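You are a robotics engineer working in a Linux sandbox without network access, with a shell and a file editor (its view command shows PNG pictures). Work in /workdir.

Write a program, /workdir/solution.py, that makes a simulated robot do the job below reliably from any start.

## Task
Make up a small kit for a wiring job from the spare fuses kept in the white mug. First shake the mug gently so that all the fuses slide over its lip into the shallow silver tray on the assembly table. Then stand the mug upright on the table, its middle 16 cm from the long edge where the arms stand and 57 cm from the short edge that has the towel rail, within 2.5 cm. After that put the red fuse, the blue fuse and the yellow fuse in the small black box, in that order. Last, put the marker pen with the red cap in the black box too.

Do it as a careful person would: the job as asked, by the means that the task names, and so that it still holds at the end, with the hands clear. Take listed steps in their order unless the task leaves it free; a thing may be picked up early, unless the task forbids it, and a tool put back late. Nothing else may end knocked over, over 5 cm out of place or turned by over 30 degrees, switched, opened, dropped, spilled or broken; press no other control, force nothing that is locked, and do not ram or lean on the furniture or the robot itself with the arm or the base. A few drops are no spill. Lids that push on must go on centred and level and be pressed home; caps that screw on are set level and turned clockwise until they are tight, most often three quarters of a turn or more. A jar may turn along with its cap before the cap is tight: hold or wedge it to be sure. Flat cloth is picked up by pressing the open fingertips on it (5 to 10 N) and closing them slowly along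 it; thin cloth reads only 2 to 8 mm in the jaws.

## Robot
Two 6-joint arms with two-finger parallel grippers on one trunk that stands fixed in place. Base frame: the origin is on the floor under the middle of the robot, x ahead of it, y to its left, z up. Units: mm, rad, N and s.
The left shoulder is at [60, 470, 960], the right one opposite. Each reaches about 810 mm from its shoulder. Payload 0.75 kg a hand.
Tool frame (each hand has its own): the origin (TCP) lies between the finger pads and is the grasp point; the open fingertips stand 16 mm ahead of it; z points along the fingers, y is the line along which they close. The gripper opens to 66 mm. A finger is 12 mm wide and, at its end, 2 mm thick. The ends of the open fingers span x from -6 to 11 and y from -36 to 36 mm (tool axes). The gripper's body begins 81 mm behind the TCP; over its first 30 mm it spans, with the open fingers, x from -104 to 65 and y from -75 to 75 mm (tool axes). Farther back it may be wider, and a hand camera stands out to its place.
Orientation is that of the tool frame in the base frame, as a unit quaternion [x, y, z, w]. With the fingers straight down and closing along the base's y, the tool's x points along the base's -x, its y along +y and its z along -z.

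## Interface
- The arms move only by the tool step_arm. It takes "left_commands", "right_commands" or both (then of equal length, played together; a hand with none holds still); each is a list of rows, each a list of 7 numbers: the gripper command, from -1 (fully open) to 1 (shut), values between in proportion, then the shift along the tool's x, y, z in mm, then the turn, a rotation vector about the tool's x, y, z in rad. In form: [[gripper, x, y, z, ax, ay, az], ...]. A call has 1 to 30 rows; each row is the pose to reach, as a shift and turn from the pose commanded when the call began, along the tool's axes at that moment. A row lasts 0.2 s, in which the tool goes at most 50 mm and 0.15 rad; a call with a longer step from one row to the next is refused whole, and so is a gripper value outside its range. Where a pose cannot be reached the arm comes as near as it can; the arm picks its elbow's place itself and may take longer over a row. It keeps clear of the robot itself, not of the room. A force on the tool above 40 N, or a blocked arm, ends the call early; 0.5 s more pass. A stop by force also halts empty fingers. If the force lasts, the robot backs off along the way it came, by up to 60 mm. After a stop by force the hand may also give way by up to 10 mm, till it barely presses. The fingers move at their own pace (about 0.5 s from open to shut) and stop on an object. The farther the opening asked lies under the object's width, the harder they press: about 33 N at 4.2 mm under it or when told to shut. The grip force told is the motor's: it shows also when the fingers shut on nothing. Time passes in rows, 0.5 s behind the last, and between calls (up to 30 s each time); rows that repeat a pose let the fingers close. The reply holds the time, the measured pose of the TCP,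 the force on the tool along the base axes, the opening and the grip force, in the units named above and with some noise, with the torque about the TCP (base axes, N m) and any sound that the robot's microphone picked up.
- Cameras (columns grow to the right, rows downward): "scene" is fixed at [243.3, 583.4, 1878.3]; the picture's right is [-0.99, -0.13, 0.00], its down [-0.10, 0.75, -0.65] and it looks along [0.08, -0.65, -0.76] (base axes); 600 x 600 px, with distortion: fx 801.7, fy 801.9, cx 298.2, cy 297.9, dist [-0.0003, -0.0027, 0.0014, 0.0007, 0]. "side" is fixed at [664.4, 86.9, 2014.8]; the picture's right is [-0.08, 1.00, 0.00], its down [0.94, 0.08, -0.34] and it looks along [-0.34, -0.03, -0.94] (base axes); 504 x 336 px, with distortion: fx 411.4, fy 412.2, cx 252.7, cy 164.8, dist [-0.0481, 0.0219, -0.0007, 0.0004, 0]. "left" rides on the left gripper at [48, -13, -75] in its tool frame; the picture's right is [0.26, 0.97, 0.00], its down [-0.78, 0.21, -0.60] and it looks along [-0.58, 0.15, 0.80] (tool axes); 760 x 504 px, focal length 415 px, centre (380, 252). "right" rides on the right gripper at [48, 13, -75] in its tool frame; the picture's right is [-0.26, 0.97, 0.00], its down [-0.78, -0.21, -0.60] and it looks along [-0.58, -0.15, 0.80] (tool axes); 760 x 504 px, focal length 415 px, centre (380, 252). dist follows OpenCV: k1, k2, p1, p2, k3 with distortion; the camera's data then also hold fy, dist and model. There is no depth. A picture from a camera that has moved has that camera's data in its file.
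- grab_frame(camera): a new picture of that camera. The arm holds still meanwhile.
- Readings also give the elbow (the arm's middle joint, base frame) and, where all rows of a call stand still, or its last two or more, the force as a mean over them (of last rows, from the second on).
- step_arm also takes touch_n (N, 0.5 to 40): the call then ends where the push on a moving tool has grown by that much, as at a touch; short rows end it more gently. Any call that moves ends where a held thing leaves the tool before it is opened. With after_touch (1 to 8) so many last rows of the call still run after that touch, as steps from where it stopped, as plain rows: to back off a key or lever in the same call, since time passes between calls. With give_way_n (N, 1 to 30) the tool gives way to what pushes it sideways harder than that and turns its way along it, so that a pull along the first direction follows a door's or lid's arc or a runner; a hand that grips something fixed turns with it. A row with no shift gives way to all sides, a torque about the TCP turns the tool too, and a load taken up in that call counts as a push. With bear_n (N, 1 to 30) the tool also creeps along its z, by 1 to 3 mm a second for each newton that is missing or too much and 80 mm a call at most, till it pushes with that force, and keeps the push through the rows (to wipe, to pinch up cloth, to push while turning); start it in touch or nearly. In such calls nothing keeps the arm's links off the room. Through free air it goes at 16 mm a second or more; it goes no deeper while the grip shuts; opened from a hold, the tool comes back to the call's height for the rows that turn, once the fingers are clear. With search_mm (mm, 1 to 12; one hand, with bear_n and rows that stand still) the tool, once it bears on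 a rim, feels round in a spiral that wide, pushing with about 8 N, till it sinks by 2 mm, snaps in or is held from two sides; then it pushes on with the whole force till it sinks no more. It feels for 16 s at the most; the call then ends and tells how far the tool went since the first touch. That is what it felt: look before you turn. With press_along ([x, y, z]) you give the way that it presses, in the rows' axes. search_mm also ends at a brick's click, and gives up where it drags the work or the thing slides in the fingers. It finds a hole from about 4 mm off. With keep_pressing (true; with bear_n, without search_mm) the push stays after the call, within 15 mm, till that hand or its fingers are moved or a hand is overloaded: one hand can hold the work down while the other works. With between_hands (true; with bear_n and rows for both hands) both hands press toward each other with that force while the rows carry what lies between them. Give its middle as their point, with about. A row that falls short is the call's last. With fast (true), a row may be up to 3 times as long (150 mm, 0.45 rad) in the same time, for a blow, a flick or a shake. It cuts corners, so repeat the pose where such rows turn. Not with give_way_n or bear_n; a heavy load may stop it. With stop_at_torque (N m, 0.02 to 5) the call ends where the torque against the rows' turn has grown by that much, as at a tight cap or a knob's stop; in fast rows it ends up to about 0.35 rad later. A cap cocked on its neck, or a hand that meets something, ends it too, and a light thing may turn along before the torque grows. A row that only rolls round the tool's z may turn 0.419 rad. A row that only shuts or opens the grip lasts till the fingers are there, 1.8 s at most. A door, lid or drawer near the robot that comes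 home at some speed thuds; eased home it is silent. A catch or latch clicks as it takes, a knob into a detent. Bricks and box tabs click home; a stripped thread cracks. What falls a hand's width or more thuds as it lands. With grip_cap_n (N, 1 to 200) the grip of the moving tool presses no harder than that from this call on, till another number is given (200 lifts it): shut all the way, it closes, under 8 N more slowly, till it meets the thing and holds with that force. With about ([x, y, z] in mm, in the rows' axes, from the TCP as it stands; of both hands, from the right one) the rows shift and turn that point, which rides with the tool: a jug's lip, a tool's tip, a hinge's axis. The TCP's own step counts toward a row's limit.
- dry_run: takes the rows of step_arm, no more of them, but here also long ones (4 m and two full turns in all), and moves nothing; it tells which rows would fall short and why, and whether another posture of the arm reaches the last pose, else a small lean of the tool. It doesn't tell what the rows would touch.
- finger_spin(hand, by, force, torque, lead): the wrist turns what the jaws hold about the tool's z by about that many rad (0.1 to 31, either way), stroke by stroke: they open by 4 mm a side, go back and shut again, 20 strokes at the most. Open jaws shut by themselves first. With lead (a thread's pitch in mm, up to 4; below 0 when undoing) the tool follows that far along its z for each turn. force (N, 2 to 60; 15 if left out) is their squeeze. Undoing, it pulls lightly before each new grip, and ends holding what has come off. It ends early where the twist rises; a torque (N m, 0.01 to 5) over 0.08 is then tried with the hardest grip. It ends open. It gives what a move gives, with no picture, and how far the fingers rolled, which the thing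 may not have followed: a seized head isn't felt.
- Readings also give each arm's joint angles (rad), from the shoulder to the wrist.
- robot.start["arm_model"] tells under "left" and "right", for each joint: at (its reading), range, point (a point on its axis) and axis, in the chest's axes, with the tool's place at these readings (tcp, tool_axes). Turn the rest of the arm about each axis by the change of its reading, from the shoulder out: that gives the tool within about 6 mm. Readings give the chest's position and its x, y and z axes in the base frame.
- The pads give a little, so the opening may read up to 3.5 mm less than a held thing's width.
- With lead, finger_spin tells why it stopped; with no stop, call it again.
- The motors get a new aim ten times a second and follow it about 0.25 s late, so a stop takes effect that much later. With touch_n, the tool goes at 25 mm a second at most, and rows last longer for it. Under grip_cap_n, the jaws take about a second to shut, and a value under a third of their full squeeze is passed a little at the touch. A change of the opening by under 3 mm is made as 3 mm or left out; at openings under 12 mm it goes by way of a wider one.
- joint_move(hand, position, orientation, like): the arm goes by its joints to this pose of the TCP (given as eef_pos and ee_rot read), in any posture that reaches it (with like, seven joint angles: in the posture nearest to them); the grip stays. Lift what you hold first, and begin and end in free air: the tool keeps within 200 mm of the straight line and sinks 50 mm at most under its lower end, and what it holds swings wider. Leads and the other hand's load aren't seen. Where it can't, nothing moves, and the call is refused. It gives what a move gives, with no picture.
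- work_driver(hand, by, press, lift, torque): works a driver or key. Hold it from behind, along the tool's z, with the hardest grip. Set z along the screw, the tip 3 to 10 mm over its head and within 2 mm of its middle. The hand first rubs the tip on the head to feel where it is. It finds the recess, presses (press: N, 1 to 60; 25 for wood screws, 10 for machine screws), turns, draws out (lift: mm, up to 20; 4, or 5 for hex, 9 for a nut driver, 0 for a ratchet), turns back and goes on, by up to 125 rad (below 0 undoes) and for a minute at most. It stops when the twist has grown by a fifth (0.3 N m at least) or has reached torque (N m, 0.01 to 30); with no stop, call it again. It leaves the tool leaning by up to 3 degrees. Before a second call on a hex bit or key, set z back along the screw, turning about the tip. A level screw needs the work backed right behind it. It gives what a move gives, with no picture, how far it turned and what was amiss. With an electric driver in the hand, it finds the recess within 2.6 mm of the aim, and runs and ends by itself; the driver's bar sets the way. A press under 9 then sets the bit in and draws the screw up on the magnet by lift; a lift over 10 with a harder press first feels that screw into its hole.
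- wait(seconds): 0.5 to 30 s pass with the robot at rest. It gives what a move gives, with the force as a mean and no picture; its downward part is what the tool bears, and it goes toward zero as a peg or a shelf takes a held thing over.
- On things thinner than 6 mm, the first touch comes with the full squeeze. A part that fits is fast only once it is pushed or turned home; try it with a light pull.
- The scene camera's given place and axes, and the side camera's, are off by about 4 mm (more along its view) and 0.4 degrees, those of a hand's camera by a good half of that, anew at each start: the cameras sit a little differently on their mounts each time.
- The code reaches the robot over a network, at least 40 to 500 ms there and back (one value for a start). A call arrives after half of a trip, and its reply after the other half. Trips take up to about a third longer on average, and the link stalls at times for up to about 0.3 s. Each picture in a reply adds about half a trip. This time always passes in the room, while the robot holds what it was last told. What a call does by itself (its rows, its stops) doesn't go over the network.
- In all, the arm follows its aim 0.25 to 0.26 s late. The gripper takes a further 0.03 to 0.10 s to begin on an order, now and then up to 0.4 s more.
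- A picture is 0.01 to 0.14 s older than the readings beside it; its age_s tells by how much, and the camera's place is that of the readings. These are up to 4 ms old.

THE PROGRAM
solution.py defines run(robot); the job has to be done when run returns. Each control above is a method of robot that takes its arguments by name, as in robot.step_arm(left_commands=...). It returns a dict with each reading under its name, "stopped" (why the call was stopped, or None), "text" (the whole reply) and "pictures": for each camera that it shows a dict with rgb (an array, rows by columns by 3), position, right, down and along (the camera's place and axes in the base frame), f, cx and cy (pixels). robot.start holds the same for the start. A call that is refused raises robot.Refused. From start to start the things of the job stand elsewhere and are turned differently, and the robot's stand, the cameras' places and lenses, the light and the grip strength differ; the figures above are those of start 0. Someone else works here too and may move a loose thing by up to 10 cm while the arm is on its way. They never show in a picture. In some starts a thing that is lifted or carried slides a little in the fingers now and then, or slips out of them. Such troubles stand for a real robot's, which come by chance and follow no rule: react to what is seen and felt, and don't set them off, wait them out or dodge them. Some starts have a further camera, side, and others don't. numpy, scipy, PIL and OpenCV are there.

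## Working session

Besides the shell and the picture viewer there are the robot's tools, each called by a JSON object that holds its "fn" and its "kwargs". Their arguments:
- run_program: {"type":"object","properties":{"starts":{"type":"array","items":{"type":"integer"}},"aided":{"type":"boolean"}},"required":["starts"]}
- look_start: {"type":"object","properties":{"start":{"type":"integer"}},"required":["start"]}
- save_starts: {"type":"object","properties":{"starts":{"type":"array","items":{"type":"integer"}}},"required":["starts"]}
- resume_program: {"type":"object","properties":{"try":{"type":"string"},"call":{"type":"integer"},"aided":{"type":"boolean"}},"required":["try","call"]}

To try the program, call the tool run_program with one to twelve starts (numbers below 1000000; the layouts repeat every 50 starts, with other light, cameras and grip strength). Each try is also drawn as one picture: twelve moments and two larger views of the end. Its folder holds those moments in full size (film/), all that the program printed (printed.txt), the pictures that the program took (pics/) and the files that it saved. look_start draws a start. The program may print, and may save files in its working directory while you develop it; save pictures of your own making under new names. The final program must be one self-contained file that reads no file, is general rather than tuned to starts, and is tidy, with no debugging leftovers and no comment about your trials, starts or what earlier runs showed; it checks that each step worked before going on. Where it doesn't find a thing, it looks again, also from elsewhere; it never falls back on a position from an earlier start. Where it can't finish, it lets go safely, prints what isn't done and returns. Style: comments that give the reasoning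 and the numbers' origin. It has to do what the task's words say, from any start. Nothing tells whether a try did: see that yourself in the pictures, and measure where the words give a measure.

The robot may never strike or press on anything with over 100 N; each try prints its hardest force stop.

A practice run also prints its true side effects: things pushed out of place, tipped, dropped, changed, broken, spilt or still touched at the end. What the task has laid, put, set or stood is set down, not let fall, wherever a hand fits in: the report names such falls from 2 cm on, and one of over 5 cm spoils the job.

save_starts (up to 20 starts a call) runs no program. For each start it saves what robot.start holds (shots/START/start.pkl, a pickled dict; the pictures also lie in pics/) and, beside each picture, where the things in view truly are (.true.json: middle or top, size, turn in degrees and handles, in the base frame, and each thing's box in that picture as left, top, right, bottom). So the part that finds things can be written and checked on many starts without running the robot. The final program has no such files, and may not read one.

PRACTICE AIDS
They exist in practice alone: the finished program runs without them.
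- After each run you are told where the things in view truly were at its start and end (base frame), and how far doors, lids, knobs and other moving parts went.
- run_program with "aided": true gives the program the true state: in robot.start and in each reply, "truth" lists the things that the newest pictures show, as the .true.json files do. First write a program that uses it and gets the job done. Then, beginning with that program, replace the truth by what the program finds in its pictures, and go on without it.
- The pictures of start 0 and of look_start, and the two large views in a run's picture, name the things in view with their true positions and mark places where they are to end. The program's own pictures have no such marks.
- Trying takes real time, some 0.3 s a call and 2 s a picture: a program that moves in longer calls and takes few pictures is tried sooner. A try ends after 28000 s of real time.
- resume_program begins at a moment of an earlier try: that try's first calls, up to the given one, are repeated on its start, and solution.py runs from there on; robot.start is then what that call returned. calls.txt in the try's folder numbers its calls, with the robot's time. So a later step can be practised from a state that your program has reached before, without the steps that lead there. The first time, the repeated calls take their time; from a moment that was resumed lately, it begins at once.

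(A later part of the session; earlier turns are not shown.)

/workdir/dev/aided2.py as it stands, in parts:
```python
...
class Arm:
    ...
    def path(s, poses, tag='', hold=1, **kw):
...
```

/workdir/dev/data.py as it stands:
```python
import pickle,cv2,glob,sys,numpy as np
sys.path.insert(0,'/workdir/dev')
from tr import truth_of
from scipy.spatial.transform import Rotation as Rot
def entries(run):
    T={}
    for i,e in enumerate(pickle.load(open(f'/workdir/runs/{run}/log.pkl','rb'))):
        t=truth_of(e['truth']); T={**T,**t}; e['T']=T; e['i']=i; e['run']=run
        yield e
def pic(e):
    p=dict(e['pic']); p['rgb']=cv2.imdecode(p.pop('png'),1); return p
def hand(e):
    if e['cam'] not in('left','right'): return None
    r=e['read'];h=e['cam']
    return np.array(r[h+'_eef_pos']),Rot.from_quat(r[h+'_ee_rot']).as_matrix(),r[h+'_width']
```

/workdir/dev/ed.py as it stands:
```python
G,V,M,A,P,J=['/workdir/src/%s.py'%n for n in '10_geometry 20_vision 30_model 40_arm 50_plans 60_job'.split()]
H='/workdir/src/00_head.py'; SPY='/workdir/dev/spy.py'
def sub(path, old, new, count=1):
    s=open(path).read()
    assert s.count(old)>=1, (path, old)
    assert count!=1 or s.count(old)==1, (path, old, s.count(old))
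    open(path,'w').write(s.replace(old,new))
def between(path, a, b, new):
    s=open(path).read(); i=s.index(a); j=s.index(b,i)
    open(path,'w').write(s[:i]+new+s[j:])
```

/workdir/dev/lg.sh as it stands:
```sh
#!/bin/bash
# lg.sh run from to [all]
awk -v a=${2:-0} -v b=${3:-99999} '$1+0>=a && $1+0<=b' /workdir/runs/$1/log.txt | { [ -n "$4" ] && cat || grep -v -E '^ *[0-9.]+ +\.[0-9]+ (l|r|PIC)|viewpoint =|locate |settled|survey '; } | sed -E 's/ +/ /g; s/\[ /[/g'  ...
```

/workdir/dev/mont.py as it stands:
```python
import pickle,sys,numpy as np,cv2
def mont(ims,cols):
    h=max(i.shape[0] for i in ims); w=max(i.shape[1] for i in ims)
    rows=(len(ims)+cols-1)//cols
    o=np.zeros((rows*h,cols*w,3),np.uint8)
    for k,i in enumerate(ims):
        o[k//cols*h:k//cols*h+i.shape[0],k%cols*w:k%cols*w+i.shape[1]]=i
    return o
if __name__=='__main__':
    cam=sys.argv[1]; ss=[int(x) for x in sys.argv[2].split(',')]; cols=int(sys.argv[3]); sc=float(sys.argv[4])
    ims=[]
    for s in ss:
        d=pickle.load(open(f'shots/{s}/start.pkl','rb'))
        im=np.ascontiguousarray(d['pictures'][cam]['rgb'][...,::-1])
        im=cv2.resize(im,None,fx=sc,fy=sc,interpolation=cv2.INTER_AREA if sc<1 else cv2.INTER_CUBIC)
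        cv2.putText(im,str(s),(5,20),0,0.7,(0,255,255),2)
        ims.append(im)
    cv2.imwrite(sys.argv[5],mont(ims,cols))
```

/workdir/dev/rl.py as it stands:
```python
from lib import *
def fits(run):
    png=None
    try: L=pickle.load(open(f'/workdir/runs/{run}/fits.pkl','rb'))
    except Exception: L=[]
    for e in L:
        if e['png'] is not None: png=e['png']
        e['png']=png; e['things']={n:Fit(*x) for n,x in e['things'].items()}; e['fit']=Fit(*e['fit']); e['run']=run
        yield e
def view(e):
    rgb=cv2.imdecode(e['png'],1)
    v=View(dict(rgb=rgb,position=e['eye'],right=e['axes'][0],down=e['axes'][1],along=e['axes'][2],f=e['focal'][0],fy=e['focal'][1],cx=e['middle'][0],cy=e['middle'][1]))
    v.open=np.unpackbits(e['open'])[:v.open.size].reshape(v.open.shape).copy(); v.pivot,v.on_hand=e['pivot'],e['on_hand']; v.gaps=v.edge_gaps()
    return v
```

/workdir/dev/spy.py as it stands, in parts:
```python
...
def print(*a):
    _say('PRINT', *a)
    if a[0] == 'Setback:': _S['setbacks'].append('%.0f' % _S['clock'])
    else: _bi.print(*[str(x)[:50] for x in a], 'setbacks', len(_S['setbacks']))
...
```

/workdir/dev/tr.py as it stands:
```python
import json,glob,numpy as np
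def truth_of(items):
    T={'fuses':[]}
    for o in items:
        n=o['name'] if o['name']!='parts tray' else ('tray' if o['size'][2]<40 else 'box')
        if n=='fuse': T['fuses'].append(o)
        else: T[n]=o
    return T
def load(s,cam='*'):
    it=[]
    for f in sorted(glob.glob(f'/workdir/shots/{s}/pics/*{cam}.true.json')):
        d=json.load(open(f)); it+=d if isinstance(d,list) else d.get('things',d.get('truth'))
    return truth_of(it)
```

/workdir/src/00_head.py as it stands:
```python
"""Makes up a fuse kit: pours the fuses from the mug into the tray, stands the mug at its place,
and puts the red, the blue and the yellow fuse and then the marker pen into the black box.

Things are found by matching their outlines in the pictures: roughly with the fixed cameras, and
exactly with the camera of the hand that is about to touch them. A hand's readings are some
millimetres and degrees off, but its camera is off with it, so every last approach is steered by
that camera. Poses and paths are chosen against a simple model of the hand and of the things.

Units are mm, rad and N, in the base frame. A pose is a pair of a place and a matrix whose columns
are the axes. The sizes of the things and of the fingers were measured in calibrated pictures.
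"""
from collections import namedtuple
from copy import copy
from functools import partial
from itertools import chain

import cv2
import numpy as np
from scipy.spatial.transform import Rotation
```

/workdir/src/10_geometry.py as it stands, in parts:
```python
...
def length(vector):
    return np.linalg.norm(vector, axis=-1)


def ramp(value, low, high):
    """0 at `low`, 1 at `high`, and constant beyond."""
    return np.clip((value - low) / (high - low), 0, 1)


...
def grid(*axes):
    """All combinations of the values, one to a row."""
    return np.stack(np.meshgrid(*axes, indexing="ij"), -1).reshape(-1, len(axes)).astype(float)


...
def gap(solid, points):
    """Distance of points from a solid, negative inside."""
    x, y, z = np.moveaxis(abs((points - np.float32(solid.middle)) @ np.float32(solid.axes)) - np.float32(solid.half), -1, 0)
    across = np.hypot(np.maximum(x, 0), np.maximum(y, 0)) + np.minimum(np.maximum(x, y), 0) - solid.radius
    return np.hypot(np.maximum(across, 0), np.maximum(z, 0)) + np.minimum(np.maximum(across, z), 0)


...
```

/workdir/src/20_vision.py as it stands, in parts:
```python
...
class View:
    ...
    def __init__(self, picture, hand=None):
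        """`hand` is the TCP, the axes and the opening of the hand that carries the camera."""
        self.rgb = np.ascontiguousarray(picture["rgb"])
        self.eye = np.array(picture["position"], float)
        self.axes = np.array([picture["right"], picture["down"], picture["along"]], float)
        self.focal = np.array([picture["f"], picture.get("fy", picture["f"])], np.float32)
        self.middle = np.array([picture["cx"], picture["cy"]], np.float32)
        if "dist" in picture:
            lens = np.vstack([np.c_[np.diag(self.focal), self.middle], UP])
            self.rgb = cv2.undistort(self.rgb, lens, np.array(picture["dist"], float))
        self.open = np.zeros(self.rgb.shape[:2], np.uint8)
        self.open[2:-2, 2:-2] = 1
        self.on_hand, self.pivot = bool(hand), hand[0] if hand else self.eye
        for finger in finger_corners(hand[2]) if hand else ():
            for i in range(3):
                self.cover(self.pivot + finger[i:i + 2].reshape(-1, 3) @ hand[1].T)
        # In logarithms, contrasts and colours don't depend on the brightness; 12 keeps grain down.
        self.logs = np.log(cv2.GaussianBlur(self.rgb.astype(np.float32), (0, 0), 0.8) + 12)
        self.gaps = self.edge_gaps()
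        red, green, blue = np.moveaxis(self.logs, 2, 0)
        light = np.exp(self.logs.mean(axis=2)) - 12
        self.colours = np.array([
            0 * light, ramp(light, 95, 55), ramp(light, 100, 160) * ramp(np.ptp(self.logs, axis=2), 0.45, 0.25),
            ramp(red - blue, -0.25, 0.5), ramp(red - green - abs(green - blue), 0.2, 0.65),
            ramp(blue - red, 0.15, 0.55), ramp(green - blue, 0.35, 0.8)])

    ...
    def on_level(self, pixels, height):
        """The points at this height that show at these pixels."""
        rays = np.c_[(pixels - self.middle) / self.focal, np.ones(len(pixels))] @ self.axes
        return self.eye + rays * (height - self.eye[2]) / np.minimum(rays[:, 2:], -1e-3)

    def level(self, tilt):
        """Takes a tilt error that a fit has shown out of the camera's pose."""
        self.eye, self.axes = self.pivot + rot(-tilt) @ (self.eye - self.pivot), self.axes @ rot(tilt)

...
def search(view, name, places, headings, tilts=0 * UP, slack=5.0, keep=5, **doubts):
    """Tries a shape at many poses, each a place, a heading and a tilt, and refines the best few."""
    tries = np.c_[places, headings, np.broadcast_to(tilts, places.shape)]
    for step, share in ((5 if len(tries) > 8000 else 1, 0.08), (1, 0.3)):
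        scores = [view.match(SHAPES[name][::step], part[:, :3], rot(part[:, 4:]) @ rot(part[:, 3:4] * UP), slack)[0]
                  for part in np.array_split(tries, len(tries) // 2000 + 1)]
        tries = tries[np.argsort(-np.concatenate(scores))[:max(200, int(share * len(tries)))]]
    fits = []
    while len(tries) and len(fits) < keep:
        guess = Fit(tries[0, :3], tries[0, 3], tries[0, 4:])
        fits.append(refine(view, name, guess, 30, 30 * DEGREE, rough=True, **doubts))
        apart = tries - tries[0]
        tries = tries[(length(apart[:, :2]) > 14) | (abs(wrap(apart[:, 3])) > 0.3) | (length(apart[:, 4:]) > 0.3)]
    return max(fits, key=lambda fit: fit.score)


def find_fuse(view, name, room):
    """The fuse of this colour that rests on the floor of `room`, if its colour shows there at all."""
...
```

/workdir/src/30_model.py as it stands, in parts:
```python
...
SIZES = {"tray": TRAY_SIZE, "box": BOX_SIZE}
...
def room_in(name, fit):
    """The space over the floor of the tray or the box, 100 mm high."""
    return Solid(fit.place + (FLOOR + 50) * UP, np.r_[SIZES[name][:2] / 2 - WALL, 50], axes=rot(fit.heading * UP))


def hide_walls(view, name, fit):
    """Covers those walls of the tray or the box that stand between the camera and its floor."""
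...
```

```bash
cd /workdir/dev; cat > t_col2.py <<'E'
from rl import *
import glob
T=[];F=[]
for d in sorted(glob.glob('/workdir/runs/019*')+glob.glob('/workdir/runs/02[67]*')):
    run=d.split('/')[-1]; L=list(fits(run)); done=set()
    for i,e in enumerate(L):
        if e['f']!='search' or e['name'] not in SIZES or not e['on_hand']: continue
        nxt=[x for x in L[i+1:i+4] if x['f']=='find_fuse' and x['png'] is e['png']]
        b=[x for x in nxt if x['name']=='blue fuse' and x['fit'].quality>0.55 and x['fit'].seen>0.4]
        key=(e['name'],bool(b))
        if key in done and run!='027_start77': continue
        done.add(key)
        v=view(nxt[0] if nxt else e); 
        if not nxt: v.level(e['fit'].tilt); hide_walls(v,e['name'],e['fit'])
        room=room_in(e['name'],e['fit']); px=grid(range(760),range(504)).astype(int); P=v.on_level(px,932); ok=(gap(room,P)<15)&(v.open[px[:,1],px[:,0]]>0)
        br=(v.logs[...,2]-v.logs[...,0])[px[:,1],px[:,0]]; med=np.median(br[ok]) if ok.any() else 0
        near=length(P-b[0]['fit'].place)<26 if b else 0*ok>1
        if b and (ok&near).sum()>200: T.append((np.sort(br[ok&near])[-150],med,run,b[0]['n'],e['name']))
        if (ok&~near).sum()>200: F.append((np.sort(br[ok&~near])[-150],med,run,e['n'],e['name']))
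for r in sorted(T)[:12]: print('T %.2f med %.2f'%r[:2],*r[2:])
for r in sorted(F)[::-1][:14]: print('F %.2f med %.2f'%r[:2],*r[2:])
print(len(T),len(F),np.percentile([f[0] for f in F],[50,75,90]),np.percentile([f[1] for f in F],[0,50,100])*100)
E
export OMP_NUM_THREADS=1 OPENBLAS_NUM_THREADS=1; python t_col2.py
```

```text
T 0.26 med -0.00 027_start67 21 tray
T 0.31 med -0.07 027_start30 21 tray
T 0.32 med -0.17 026_start84 21 tray
T 0.33 med -0.06 026_start24 21 tray
T 0.34 med -0.07 027_start77 73 tray
T 0.35 med -0.09 027_start77 64 tray
T 0.35 med -0.20 026_start22 21 tray
T 0.36 med -0.09 027_start77 55 tray
T 0.36 med -0.06 027_start29 22 tray
T 0.38 med -0.15 026_start40 21 tray
T 0.39 med -0.09 027_start77 36 tray
T 0.39 med -0.05 019_start1 21 tray
F 0.41 med -0.20 019_start34 224 tray
F 0.37 med -0.20 026_start84 323 box
F 0.30 med -0.15 019_start13 45 box
F 0.26 med 0.09 026_start21 25 box
F 0.26 med 0.09 026_start21 45 box
F 0.24 med 0.11 026_start21 51 tray
F 0.24 med 0.11 026_start21 19 tray
F 0.18 med -0.00 027_start67 19 tray
F 0.18 med -0.04 019_start11 25 box
F 0.18 med -0.15 019_start14 19 tray
F 0.17 med -0.04 019_start11 47 box
F 0.17 med -0.01 027_start67 46 tray
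F 0.16 med 0.07 019_start19 53 tray
F 0.15 med 0.04 019_start19 47 box
82 163 [0.1 0.1 0.2] [-23.2 -10.1  11.1]
```

```bash
cd /workdir; cat > /tmp/e6.py <<'E'
import sys; sys.path.insert(0,'/workdir/dev')
from ed import *
sub(V,'''        self.colours = np.array([
''','''        cast = max(np.median(blue - red), -0.1)    # the blue fuse is dull enough for it to matter
        self.colours = np.array([
''')
sub(V,"ramp(blue - red, 0.15, 0.55)","ramp(blue - red - cast, 0.14, 0.42)")
sub(V,'''    return max(fits, key=lambda fit: fit.score)


def find_long_edge''','''    return max((fit for fit in fits if fit.seen > 0.3), key=lambda fit: fit.score, default=None)


def find_long_edge''')
E
python /tmp/e6.py; cd dev; export OMP_NUM_THREADS=1 OPENBLAS_NUM_THREADS=1; python t_col.py | sed -n 9,16p; cat t_fuse3.py
```

```text
blue fuse 82
   cq 0.39 027_start77 #55 box 0 q 0.61 rgb [155.7 154.2 148.3] b-r 0.01 img -0.06
   cq 0.40 027_start77 #64 box 0 q 0.64 rgb [130.4 131.9 132.7] b-r 0.04 img -0.05
   cq 0.42 027_start77 #36 box 0 q 0.67 rgb [125.1 125.  124.4] b-r -0.00 img -0.06
   cq 0.50 027_start67 #21 box 0 q 0.67 rgb [203.2 183.6 108.5] b-r -0.01 img -0.01
   cq 0.69 027_start32 #21 box 0 q 0.74 rgb [74.6 73.2 84.8] b-r -0.05 img -0.12
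   cq 0.69 027_start40 #21 box 0 q 0.74 rgb [231.7  90.5 120.3] b-r -0.01 img -0.14
   cq 0.71 027_start30 #21 box 0 q 0.77 rgb [45.5 50.6 60. ] b-r 0.26 img -0.04
from rl import *
from multiprocessing import Pool
import lib
C=pickle.load(open('/workdir/dev/fuses.pkl','rb'))
def tilt(f): return np.degrees(np.arccos(abs(f.axes[2,2])))
def one(i):
    ch=C[i]; e=ch['views'][0]; name=ch['name']; v=view(e); t0=time.process_time()
    f=lib.find_fuse(v,name,Solid(*e['args'][0])); o=ch['true']; tt=min(o['tilt'],180-o['tilt'])
    if f is None: return None
    out=[tt,tilt(f)-tt,length(f.place+6*f.axes[:,1]-ch['off']-o['centre']),f.quality,time.process_time()-t0]; fs=[tuple(f)]
    for e,doubt in zip(ch['views'][1:],(1,0.4)):
        v=view(e)
        if hasattr(v,'paint_over'): v.paint_over(FUSES[name],f.place)
        f=lib.refine(v,name,f,9*doubt,6*DEGREE*doubt,lift=1+4*doubt,tilt=5*DEGREE*doubt); fs.append(tuple(f))
    out+=[tilt(f)-tt,length(f.place+6*f.axes[:,1]-ch['off']-o['centre']),f.quality] if len(fs)>1 else [np.nan]*3
    return out,fs
if __name__=='__main__':
    with Pool(2) as p: R=p.map(one,range(len(C)),chunksize=4)
    pickle.dump(R,open('/workdir/dev/fuses_out.pkl','wb'))
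    idx=np.array([i for i,r in enumerate(R) if r]); A=np.array([r[0] for r in R if r]); print('none',len(C)-len(A),'time %.1f'%A[:,4].mean())
    for a,b in((0,5),(5,35),(35,85),(85,91)):
        s=(A[:,0]>=a)&(A[:,0]<b); B=A[s]; D=B[~np.isnan(B[:,5])]
        print('%2d-%2d n%3d | tilt>10: %2d med %.1f | pos>6: %2d med %.1f | q min %.2f med %.2f || close n%2d tilt>10: %2d med %.1f pos>12: %2d med %.1f q min %.2f'%(a,b,len(B),(abs(B[:,1])>10).sum(),np.median(abs(B[:,1])),(B[:,2]>6).sum(),np.median(B[:,2]),B[:,3].min(),np.median(B[:,3]),len(D),(abs(D[:,5])>10).sum(),np.median(abs(D[:,5])),(D[:,6]>12).sum(),np.median(D[:,6]),D[:,7].min()))
    print('bad',idx[(abs(A[:,1])>12)|(A[:,2]>8)].tolist(),'close',idx[(abs(A[:,5])>12)|(A[:,6]>14)].tolist())
```

```bash
cd /workdir/dev; export OMP_NUM_THREADS=1 OPENBLAS_NUM_THREADS=1; head -12 lib.py; time python t_fuse3.py
```

```text
import glob,sys,pickle,time,cv2,numpy as np
sys.path.insert(0,'/workdir/dev')
from data import *
from tr import load
from mont import mont
np.set_printoptions(precision=1,suppress=True,linewidth=200)
for _f in sorted(glob.glob(__import__('os').environ.get('SRC','/workdir/src')+'/*.py')): exec(compile(open(_f).read(),_f,'exec'))
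def true_fit(T,n):
    o=T['marker pen' if n=='pen' else n]; a=np.radians(o['yaw']); c=np.array(o['centre'],float)
    if n=='mug': c-=19*flat(a)
    return Fit(np.array([c[0],c[1],c[2] if n=='pen' else 920.]),a)
def true_corner(T):
none 0 time 2.4
 0- 5 n 50 | tilt>10:  0 med 2.0 | pos>6: 13 med 3.3 | q min 0.80 med 0.92 || close n35 tilt>10:  0 med 1.6 pos>12:  5 med 7.0 q min 0.78
 5-35 n 24 | tilt>10:  3 med 2.0 | pos>6: 10 med 5.4 | q min 0.74 med 0.89 || close n 6 tilt>10:  0 med 2.1 pos>12:  0 med 6.0 q min 0.82
35-85 n 15 | tilt>10:  1 med 1.0 | pos>6:  8 med 6.1 | q min 0.86 med 0.93 || close n 8 tilt>10:  0 med 1.5 pos>12:  1 med 7.0 q min 0.81
85-91 n 49 | tilt>10:  7 med 1.5 | pos>6: 10 med 3.9 | q min 0.50 med 0.88 || close n17 tilt>10:  1 med 1.1 pos>12:  2 med 7.1 q min 0.83
bad [8, 20, 21, 22, 37, 38, 53, 56, 66, 71, 73, 81, 91, 100, 104, 105, 106, 107, 108, 109, 115, 116, 119, 122, 130, 132, 135] close [30, 41, 97, 101]
real	4m43.240s
user	8m54.590s
sys	0m6.376s
```

```bash
cd /workdir; W=150 dev/lg.sh 027_start29 50 135 all | grep -v -E "PIC|LOAD|#" | cut -c1-150 | tail -24; echo; W=150 dev/lg.sh 027_start67 243 268 | cut -c1-150 | grep -E "#|grasp|fingertip"; W=150 dev/lg.sh 027_start67 375 440 | cut -c1-150 | grep -E "#|grasp|fingertip|press"
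```

```text
 104.5 .48 r 3 [378.2 75.8 1001.7] F [2. 1. 3.] w 10.1 27.8 J [49 142 53] 
 105.9 .49 r 3 [378.9 75.7 997.7] F [-4. -4. 3.] w 10.1 27.6 J [49 143 53] 
 107.5 .50 r 4 [378.2 76. 995.1] F [2. 3. 6.] w 9.9 27.9 J [50 143 53] 
 108.8 .51 r 2 [378.3 76.3 994.7] F [1. 1. 8.] w 9.9 28.7 J [50 144 52] 
 110.0 .52 r 2 [377.6 76. 993.1] F [1. 2. 8.] w 10.1 27.9 J [50 144 52] 
 111.8 .53 r 4 [377.3 76.6 990.5] F [-4. -4. 12.] w 10.6 28.4 J [50 145 52] 
 113.0 .54 r 2 [377.3 76.8 990.5] F [-1. -2. 11.] w 10.6 28.0 J [50 145 52] 
 114.2 .55 r 2 [377.5 77. 990.5] F [-1. -1. 14.] w 10.6 27.8 J [50 145 52] 
 114.2 PRINT Setback: the right arm was stopped: out of reach
 114.2 recover 
 115.8 .56 l 4 [298.2 470.5 1164.4] F [1. 0. 0.] w 66.0 0.0 J [-35 157 190] 
 117.5 .57 r 4 [377.7 77.1 990.4] F [-1. -3. 13.] w 10.6 27.8 J [50 145 52] 
 120.1 .58 r 9 [379.5 74.8 1001.8] F [0. 2. -9.] w 9.9 28.0 J [50 136 58] 
 120.1 pour 
 120.1 set_mug_down right
 120.1 check_grip right _
 123.0 .60 r 4 [378.1 74.3 1013. ] F [2. 3. -11.] w 9.9 28.1 J [48 136 60] 
 125.8 .61 r 10 [376.2 75. 1006.9] F [3. 1. 1.] w 9.9 28.2 J [48 139 57] 
 127.2 .62 r 3 [375.4 75.8 1006. ] F [4. 2. 3.] w 9.9 27.8 J [48 139 56] 
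 128.5 .63 r 2 [375.3 75.8 1005.1] F [2. 1. 4.] w 9.9 28.3 J [48 140 56] 
 129.7 .64 r 2 [375.3 75.8 1002.4] F [1. 1. 3.] w 9.9 28.4 J [49 140 56] 
 131.4 .65 r 4 [376.5 75.3 997.3] F [-4. -4. 2.] w 9.9 28.0 J [50 140 56] 
 133.0 .66 r 4 [376.3 75.3 995.1] F [2. 2. 8.] w 9.9 28.3 J [50 141 55] 
 134.2 .67 r 2 [376.3 75.5 994.6] F [1. 1. 7.] w 9.9 28.0 J [50 141 55] 

 243.1 #38 search tray [560.5 -19.5 916.4] h -9 tilt [-1.6 1.6] q 0.92 seen 0.75 ERR [2.5 -5.5 -3.6] yaw -3.7 ttilt 0 0.4s
 243.1 #39 find_fuse blue fuse [598.4 -10. 936.2] h 203 tilt [-29.1 40.9] q 0.73 seen 0.69 ERR [4.1 -10.2 9.2] yaw 39.7 ttilt 0 1.8s
 243.1 #40 find_fuse yellow fuse [593.8 -25.5 935.6] h 143 tilt [25.9 -5.7] q 0.90 seen 0.84 ERR [1.3 -6.7 -1.8] yaw -1.4 ttilt 20 2.2s
 243.1 grasp = Plan(7.7 at [598.9 -15.3 946.5] h 48 p 43 open 48) 
 252.7 #41 search pen [421. -29.2 929.9] h 284 tilt [0.5 0.3] q 0.93 seen 0.95 ERR [11. -6.2 0.9] yaw -4.8 ttilt 0 0.5s
 252.7 grasp = Plan(4.4 at [586.9 -33.1 942.8] h 48 p 50 open 45) 
 252.7 grasp = Plan(4.0 at [594. -17. 946.3] h 27 p 39 open 48) 
 252.7 fingertip = Plan(22.1 at [586. -9.6 945.4] h 25 p 45 open 0) 
 252.7 grasp = Plan(24.4 at [587.5 -5.2 943. ] h -64 p 40 open 40) 
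 252.7 grasp = Plan(52.8 at [580.4 -23.1 944. ] h -55 p 42 open 48) 
 252.7 grasp = Plan(4.0 at [594. -17. 946.3] h 27 p 39 open 48) 
 252.7 fingertip = Plan(226.4 at [587. -2.6 945.4] h -42 p 45 open 0) 
 267.6 #42 refine blue fuse [554. -12.6 934.1] h 202 tilt [-30.8 42.5] q 0.67 seen 0.05 ERR [-32.2 5.2 0.2] yaw -31.6 ttilt 20 0.8s
 267.6 #43 find_fuse blue fuse [581.8 -38.9 924.1] h 57 tilt [-0.6 1.7] q 0.56 seen 0.03 ERR [-12.2 -12.7 -10.8] yaw 3.0 ttilt 20 2.5s
 375.4 #56 search tray [560.4 -20.6 915.9] h -9 tilt [-1.2 1.6] q 0.91 seen 0.74 ERR [2.4 -5.6 -4.1] yaw -3.7 ttilt 0 0.5s
 375.4 #57 find_fuse blue fuse [607.1 -17.1 929.5] h 71 tilt [-0.8 3.4] q 0.89 seen 0.84 ERR [-0.6 -9.2 1.8] yaw -1.6 ttilt 0 2.5s
 375.4 #58 find_fuse yellow fuse [552.7 -4.3 924.1] h 166 tilt [-1.1 1.7] q 0.95 seen 0.84 ERR [4.2 -4.2 -3.8] yaw -2.3 ttilt 0 2.2s
 375.4 grasp = Plan(16.3 at [591.8 -26.9 938.4] h -130 p 50 open 48) 
 385.8 #59 search pen [422.2 -31. 931.6] h 284 tilt [-1.1 0.5] q 0.93 seen 1.00 ERR [12.2 -8. 2.6] yaw -5.3 ttilt 0 0.5s
 385.8 grasp = Plan(4.3 at [550.2 -9. 937.5] h 62 p 50 open 45) 
 385.8 grasp = Plan(16.3 at [591.8 -26.9 938.4] h -130 p 50 open 56) 
 385.8 fingertip = Plan(14.8 at [600. -27.8 948.8] h 40 p 45 open 0) 
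 385.8 grasp = Plan(90.9 at [597.8 -9.4 941.6] h -40 p 40 open 45) 
 385.8 grasp = Plan(35.1 at [544.3 -8.4 936.6] h -14 p 40 open 48) 
 385.8 grasp = Plan(15.9 at [591.8 -26.9 938.4] h -130 p 50 open 48) 
 385.8 fingertip = Plan(305.4 at [597.6 -11.3 948.8] h -42 p 45 open 0) 
 403.1 #60 refine blue fuse [609.5 -7.3 923.4] h 70 tilt [1.4 1.4] q 0.98 seen 0.84 ERR [1.9 0.8 -4.4] yaw -3.1 ttilt 0 0.5s
 407.7 #61 refine blue fuse [608.2 -7.3 924. ] h 69 tilt [1.7 0.1] q 0.97 seen 0.84 ERR [0.6 0.8 -3.9] yaw -3.6 ttilt 0 0.6s
 424.5 press = 3.8 | off [1.1 3.1 6.2]
```

```bash
cd /workdir; W=170 dev/lg.sh 027_start29 36 142 all | grep -v -E "PIC|tray_stays" | cut -c1-170 | awk 'NR<22 || NR>34' | head -60 | cut -c1-160 | grep -v -E "^ *1(1[5-9]|2[0-9]|3[0-4])\."; grep -n "" runs/027_start29/calls.txt | sed -n 46,56p | cut -c1-220
```

```text
 37.1 .16 r 4 [350.3 0.8 1024.8] F [11. 11. -0.] w 28.1 0.0 J [26 169 67] 
 38.9 .17 r 5 [350.7 14.8 1024.9] F [-9. -13. -1.] w 28.1 0.1 J [28 165 65] 
 38.9 #10 refine mug [443.7 67.6 932.1] h 176 tilt [4.2 0.5] q 0.91 seen 0.31 ERR [12.7 -12.4 12.6] yaw -3.7 ttilt 0 0.7s
 42.3 .19 r 6 [370.5 35.8 1009.4] F [-9. -12. -0.] w 28.1 0.0 J [38 155 62] 
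 42.3 #11 refine mug [442.5 68.8 933.1] h 177 tilt [4.3 0.7] q 0.92 seen 0.35 ERR [11.5 -11.2 13.6] yaw -2.9 ttilt 0 0.8s
 42.3 steer = [370.5 70.7 990.1] [] 
 45.2 .21 r 3 [369.3 42.2 1006.7] F [-11. -11. -1.] w 28.1 0.1 J [40 152 63] 
 46.6 .22 r 3 [369.1 47.7 1003.9] F [-9. -13. 0.] w 28.1 0.1 J [42 151 62] 
 48.0 .23 r 3 [369.2 53.1 1000.2] F [-9. -13. 1.] w 28.1 0.3 J [44 150 61] 
 49.5 .24 r 3 [371.2 59.4 996.5] F [-11. -13. -0.] w 28.1 0.1 J [46 147 60] 
 50.9 .25 r 3 [369.1 65.7 993.7] F [-9. -13. -0.] w 28.1 0.0 J [48 145 60] 
 52.3 .26 r 3 [371.2 70.3 990.9] F [-8. -11. 3.] w 27.8 0.2 J [50 144 60] 
 52.3 press = 0.7 | off [0.7 -0.4 0.8]
 54.1 .27 r 4 [371.6 71. 991.4] F [-7. -10. 2.] w 11.7 28.8 J [50 144 60] 
 57.9 .28 r 15 [373.6 69.7 1036.5] F [1. 2. -13.] w 10.1 28.1 J [46 132 68] 
 57.9 check_grip right _
 57.9 #12 refine mug [441.5 65.6 980.5] h 175 tilt [0.8 8.3] q 0.82 seen 0.22 ERR [5.5 -11.1 26. ] yaw -0.9 ttilt 10 0.7s
 57.9 LOAD mug [420.8 67.4 1021.1] tilt 8.3 true(last pic) {'centre': [417.0, 78.0, 1002.0], 'tilt': 10, 'yaw': 176.0}
 57.9 swing_mug right [483.7 69.2 -0. 0. 0. ] 12
 61.8 .30 r 7 [374.6 72.9 1040.7] F [-12. -13. -6.] w 10.1 28.0 J [45 132 64] 
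 61.8 LOAD mug [423.6 72.5 1032.3] tilt 0.1 true(last pic) {'centre': [417.0, 78.0, 1002.0], 'tilt': 10, 'yaw': 176.0}
 79.5 .37 r 17 [404.4 -58.4 1073.7] F [12. 9. -8.] w 10.1 28.2 J [41 166 130] 
 79.5 LOAD mug [376.1 -53.7 1033.1] tilt 114.5 true(last pic) {'centre': [356.0, -11.0, 1023.0], 'tilt': 106, 'yaw': 24.0}
 79.5 swing_mug right [400. -36.6 -0.4 -0.2 2.1] 4
 84.3 .39 r 16 [425.7 -35.9 1080.7] F [-7. -5. -1.] w 10.1 28.3 J [52 151 132] 
 84.3 LOAD mug [393.3 -29.6 1043.6] tilt 121.3 true(last pic) {'centre': [357.0, -43.0, 1022.0], 'tilt': 115, 'yaw': 13.0}
 84.3 swing_mug right [390.9 -63.1 -0.4 -0.2 2.3] 4
 89.4 .41 r 18 [431.7 -70.4 1070.2] F [14. 8. -6.] w 10.1 27.8 J [51 163 141] 
 89.4 LOAD mug [394.2 -61.7 1038.8] tilt 130.4 true(last pic) {'centre': [373.0, -18.0, 1032.0], 'tilt': 121, 'yaw': 7.0}
 89.4 pour = False 
 89.4 pour 
 89.4 set_mug_down right
 89.4 swing_mug right [400. -36.6 -0.4 -0.2 1.5] 12
 92.4 .42 r 11 [356.1 -6.4 1077.3] F [3. -0. -11.] w 10.1 27.8 J [28 164 97] 
 92.4 LOAD mug [350.2 -11.9 1028.2] tilt 84.0 true(last pic) {'centre': [373.0, -18.0, 1032.0], 'tilt': 121, 'yaw': 7.0}
 92.4 swing_mug right [483.7 69.2 -0. 0. 0. ] 12
 96.8 .43 r 18 [373.8 72.7 1038.6] F [-10. -14. -3.] w 10.1 27.9 J [45 133 64] 
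 96.8 LOAD mug [422.6 72.1 1029.4] tilt 1.0 true(last pic) {'centre': [373.0, -18.0, 1032.0], 'tilt': 121, 'yaw': 7.0}
 96.8 check_grip right _
 96.8 #18 refine mug [441.6 70.5 981.6] h 179 tilt [1.7 -0.7] q 0.83 seen 0.22 ERR [3.6 -12.9 19.1] yaw 1.3 ttilt 3 0.7s
 96.8 LOAD mug [422.7 71. 1029.7] tilt 1.8 true(last pic) {'centre': [419.0, 84.0, 1010.0], 'tilt': 3, 'yaw': 178.0}
 100.1 .45 r 5 [377.7 75.3 1020.1] F [-1. -1. 2.] w 10.1 27.8 J [47 139 56] 
 101.5 .46 r 3 [377.8 75.5 1014.9] F [1. 1. 3.] w 10.1 28.0 J [47 140 56] 
 103.0 .47 r 3 [377.8 75.6 1007.2] F [1. 1. 4.] w 10.1 28.9 J [48 141 55] 
 104.5 .48 r 3 [378.2 75.8 1001.7] F [2. 1. 3.] w 10.1 27.8 J [49 142 53] 
 105.9 .49 r 3 [378.9 75.7 997.7] F [-4. -4. 3.] w 10.1 27.6 J [49 143 53] 
 107.5 .50 r 4 [378.2 76. 995.1] F [2. 3. 6.] w 9.9 27.9 J [50 143 53] 
 108.8 .51 r 2 [378.3 76.3 994.7] F [1. 1. 8.] w 9.9 28.7 J [50 144 52] 
 110.0 .52 r 2 [377.6 76. 993.1] F [1. 2. 8.] w 10.1 27.9 J [50 144 52] 
 111.8 .53 r 4 [377.3 76.6 990.5] F [-4. -4. 12.] w 10.6 28.4 J [50 145 52] 
 113.0 .54 r 2 [377.3 76.8 990.5] F [-1. -2. 11.] w 10.6 28.0 J [50 145 52] 
 114.2 .55 r 2 [377.5 77. 990.5] F [-1. -1. 14.] w 10.6 27.8 J [50 145 52] 
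 114.2 PRINT Setback: the right arm was stopped: out of reach
 114.2 recover 
46:46 101.5 s step_arm
47:47 103.0 s step_arm
48:48 104.5 s step_arm
49:49 105.9 s step_arm
50:50 107.5 s step_arm
51:51 108.8 s step_arm
52:52 110.0 s step_arm
53:53 111.8 s step_arm
54:54 113.0 s step_arm
55:55 114.2 s step_arm
56:56 115.8 s step_arm
```

```bash
cd /workdir && cat dev/build.sh && dev/build.sh dev && wc -l src/*.py solution.py && ls runs | tail -15
```

```text
#!/bin/bash
# build.sh [dev]
cd /workdir; cat src/*.py > solution.py; [ "$1" = dev ] && cat dev/spy.py >> solution.py; python -c "import ast;ast.parse(open('/workdir/solution.py').read())" && wc -l solution.py
1600 solution.py
    19 src/00_head.py
   100 src/10_geometry.py
   335 src/20_vision.py
    86 src/30_model.py
   204 src/40_arm.py
   175 src/50_plans.py
   548 src/60_job.py
  1600 solution.py
  3067 total
026_start27
026_start40
026_start84
027_start22
027_start24
027_start29
027_start30
027_start31
027_start32
027_start33
027_start35
027_start40
027_start67
027_start77
027_start84
```

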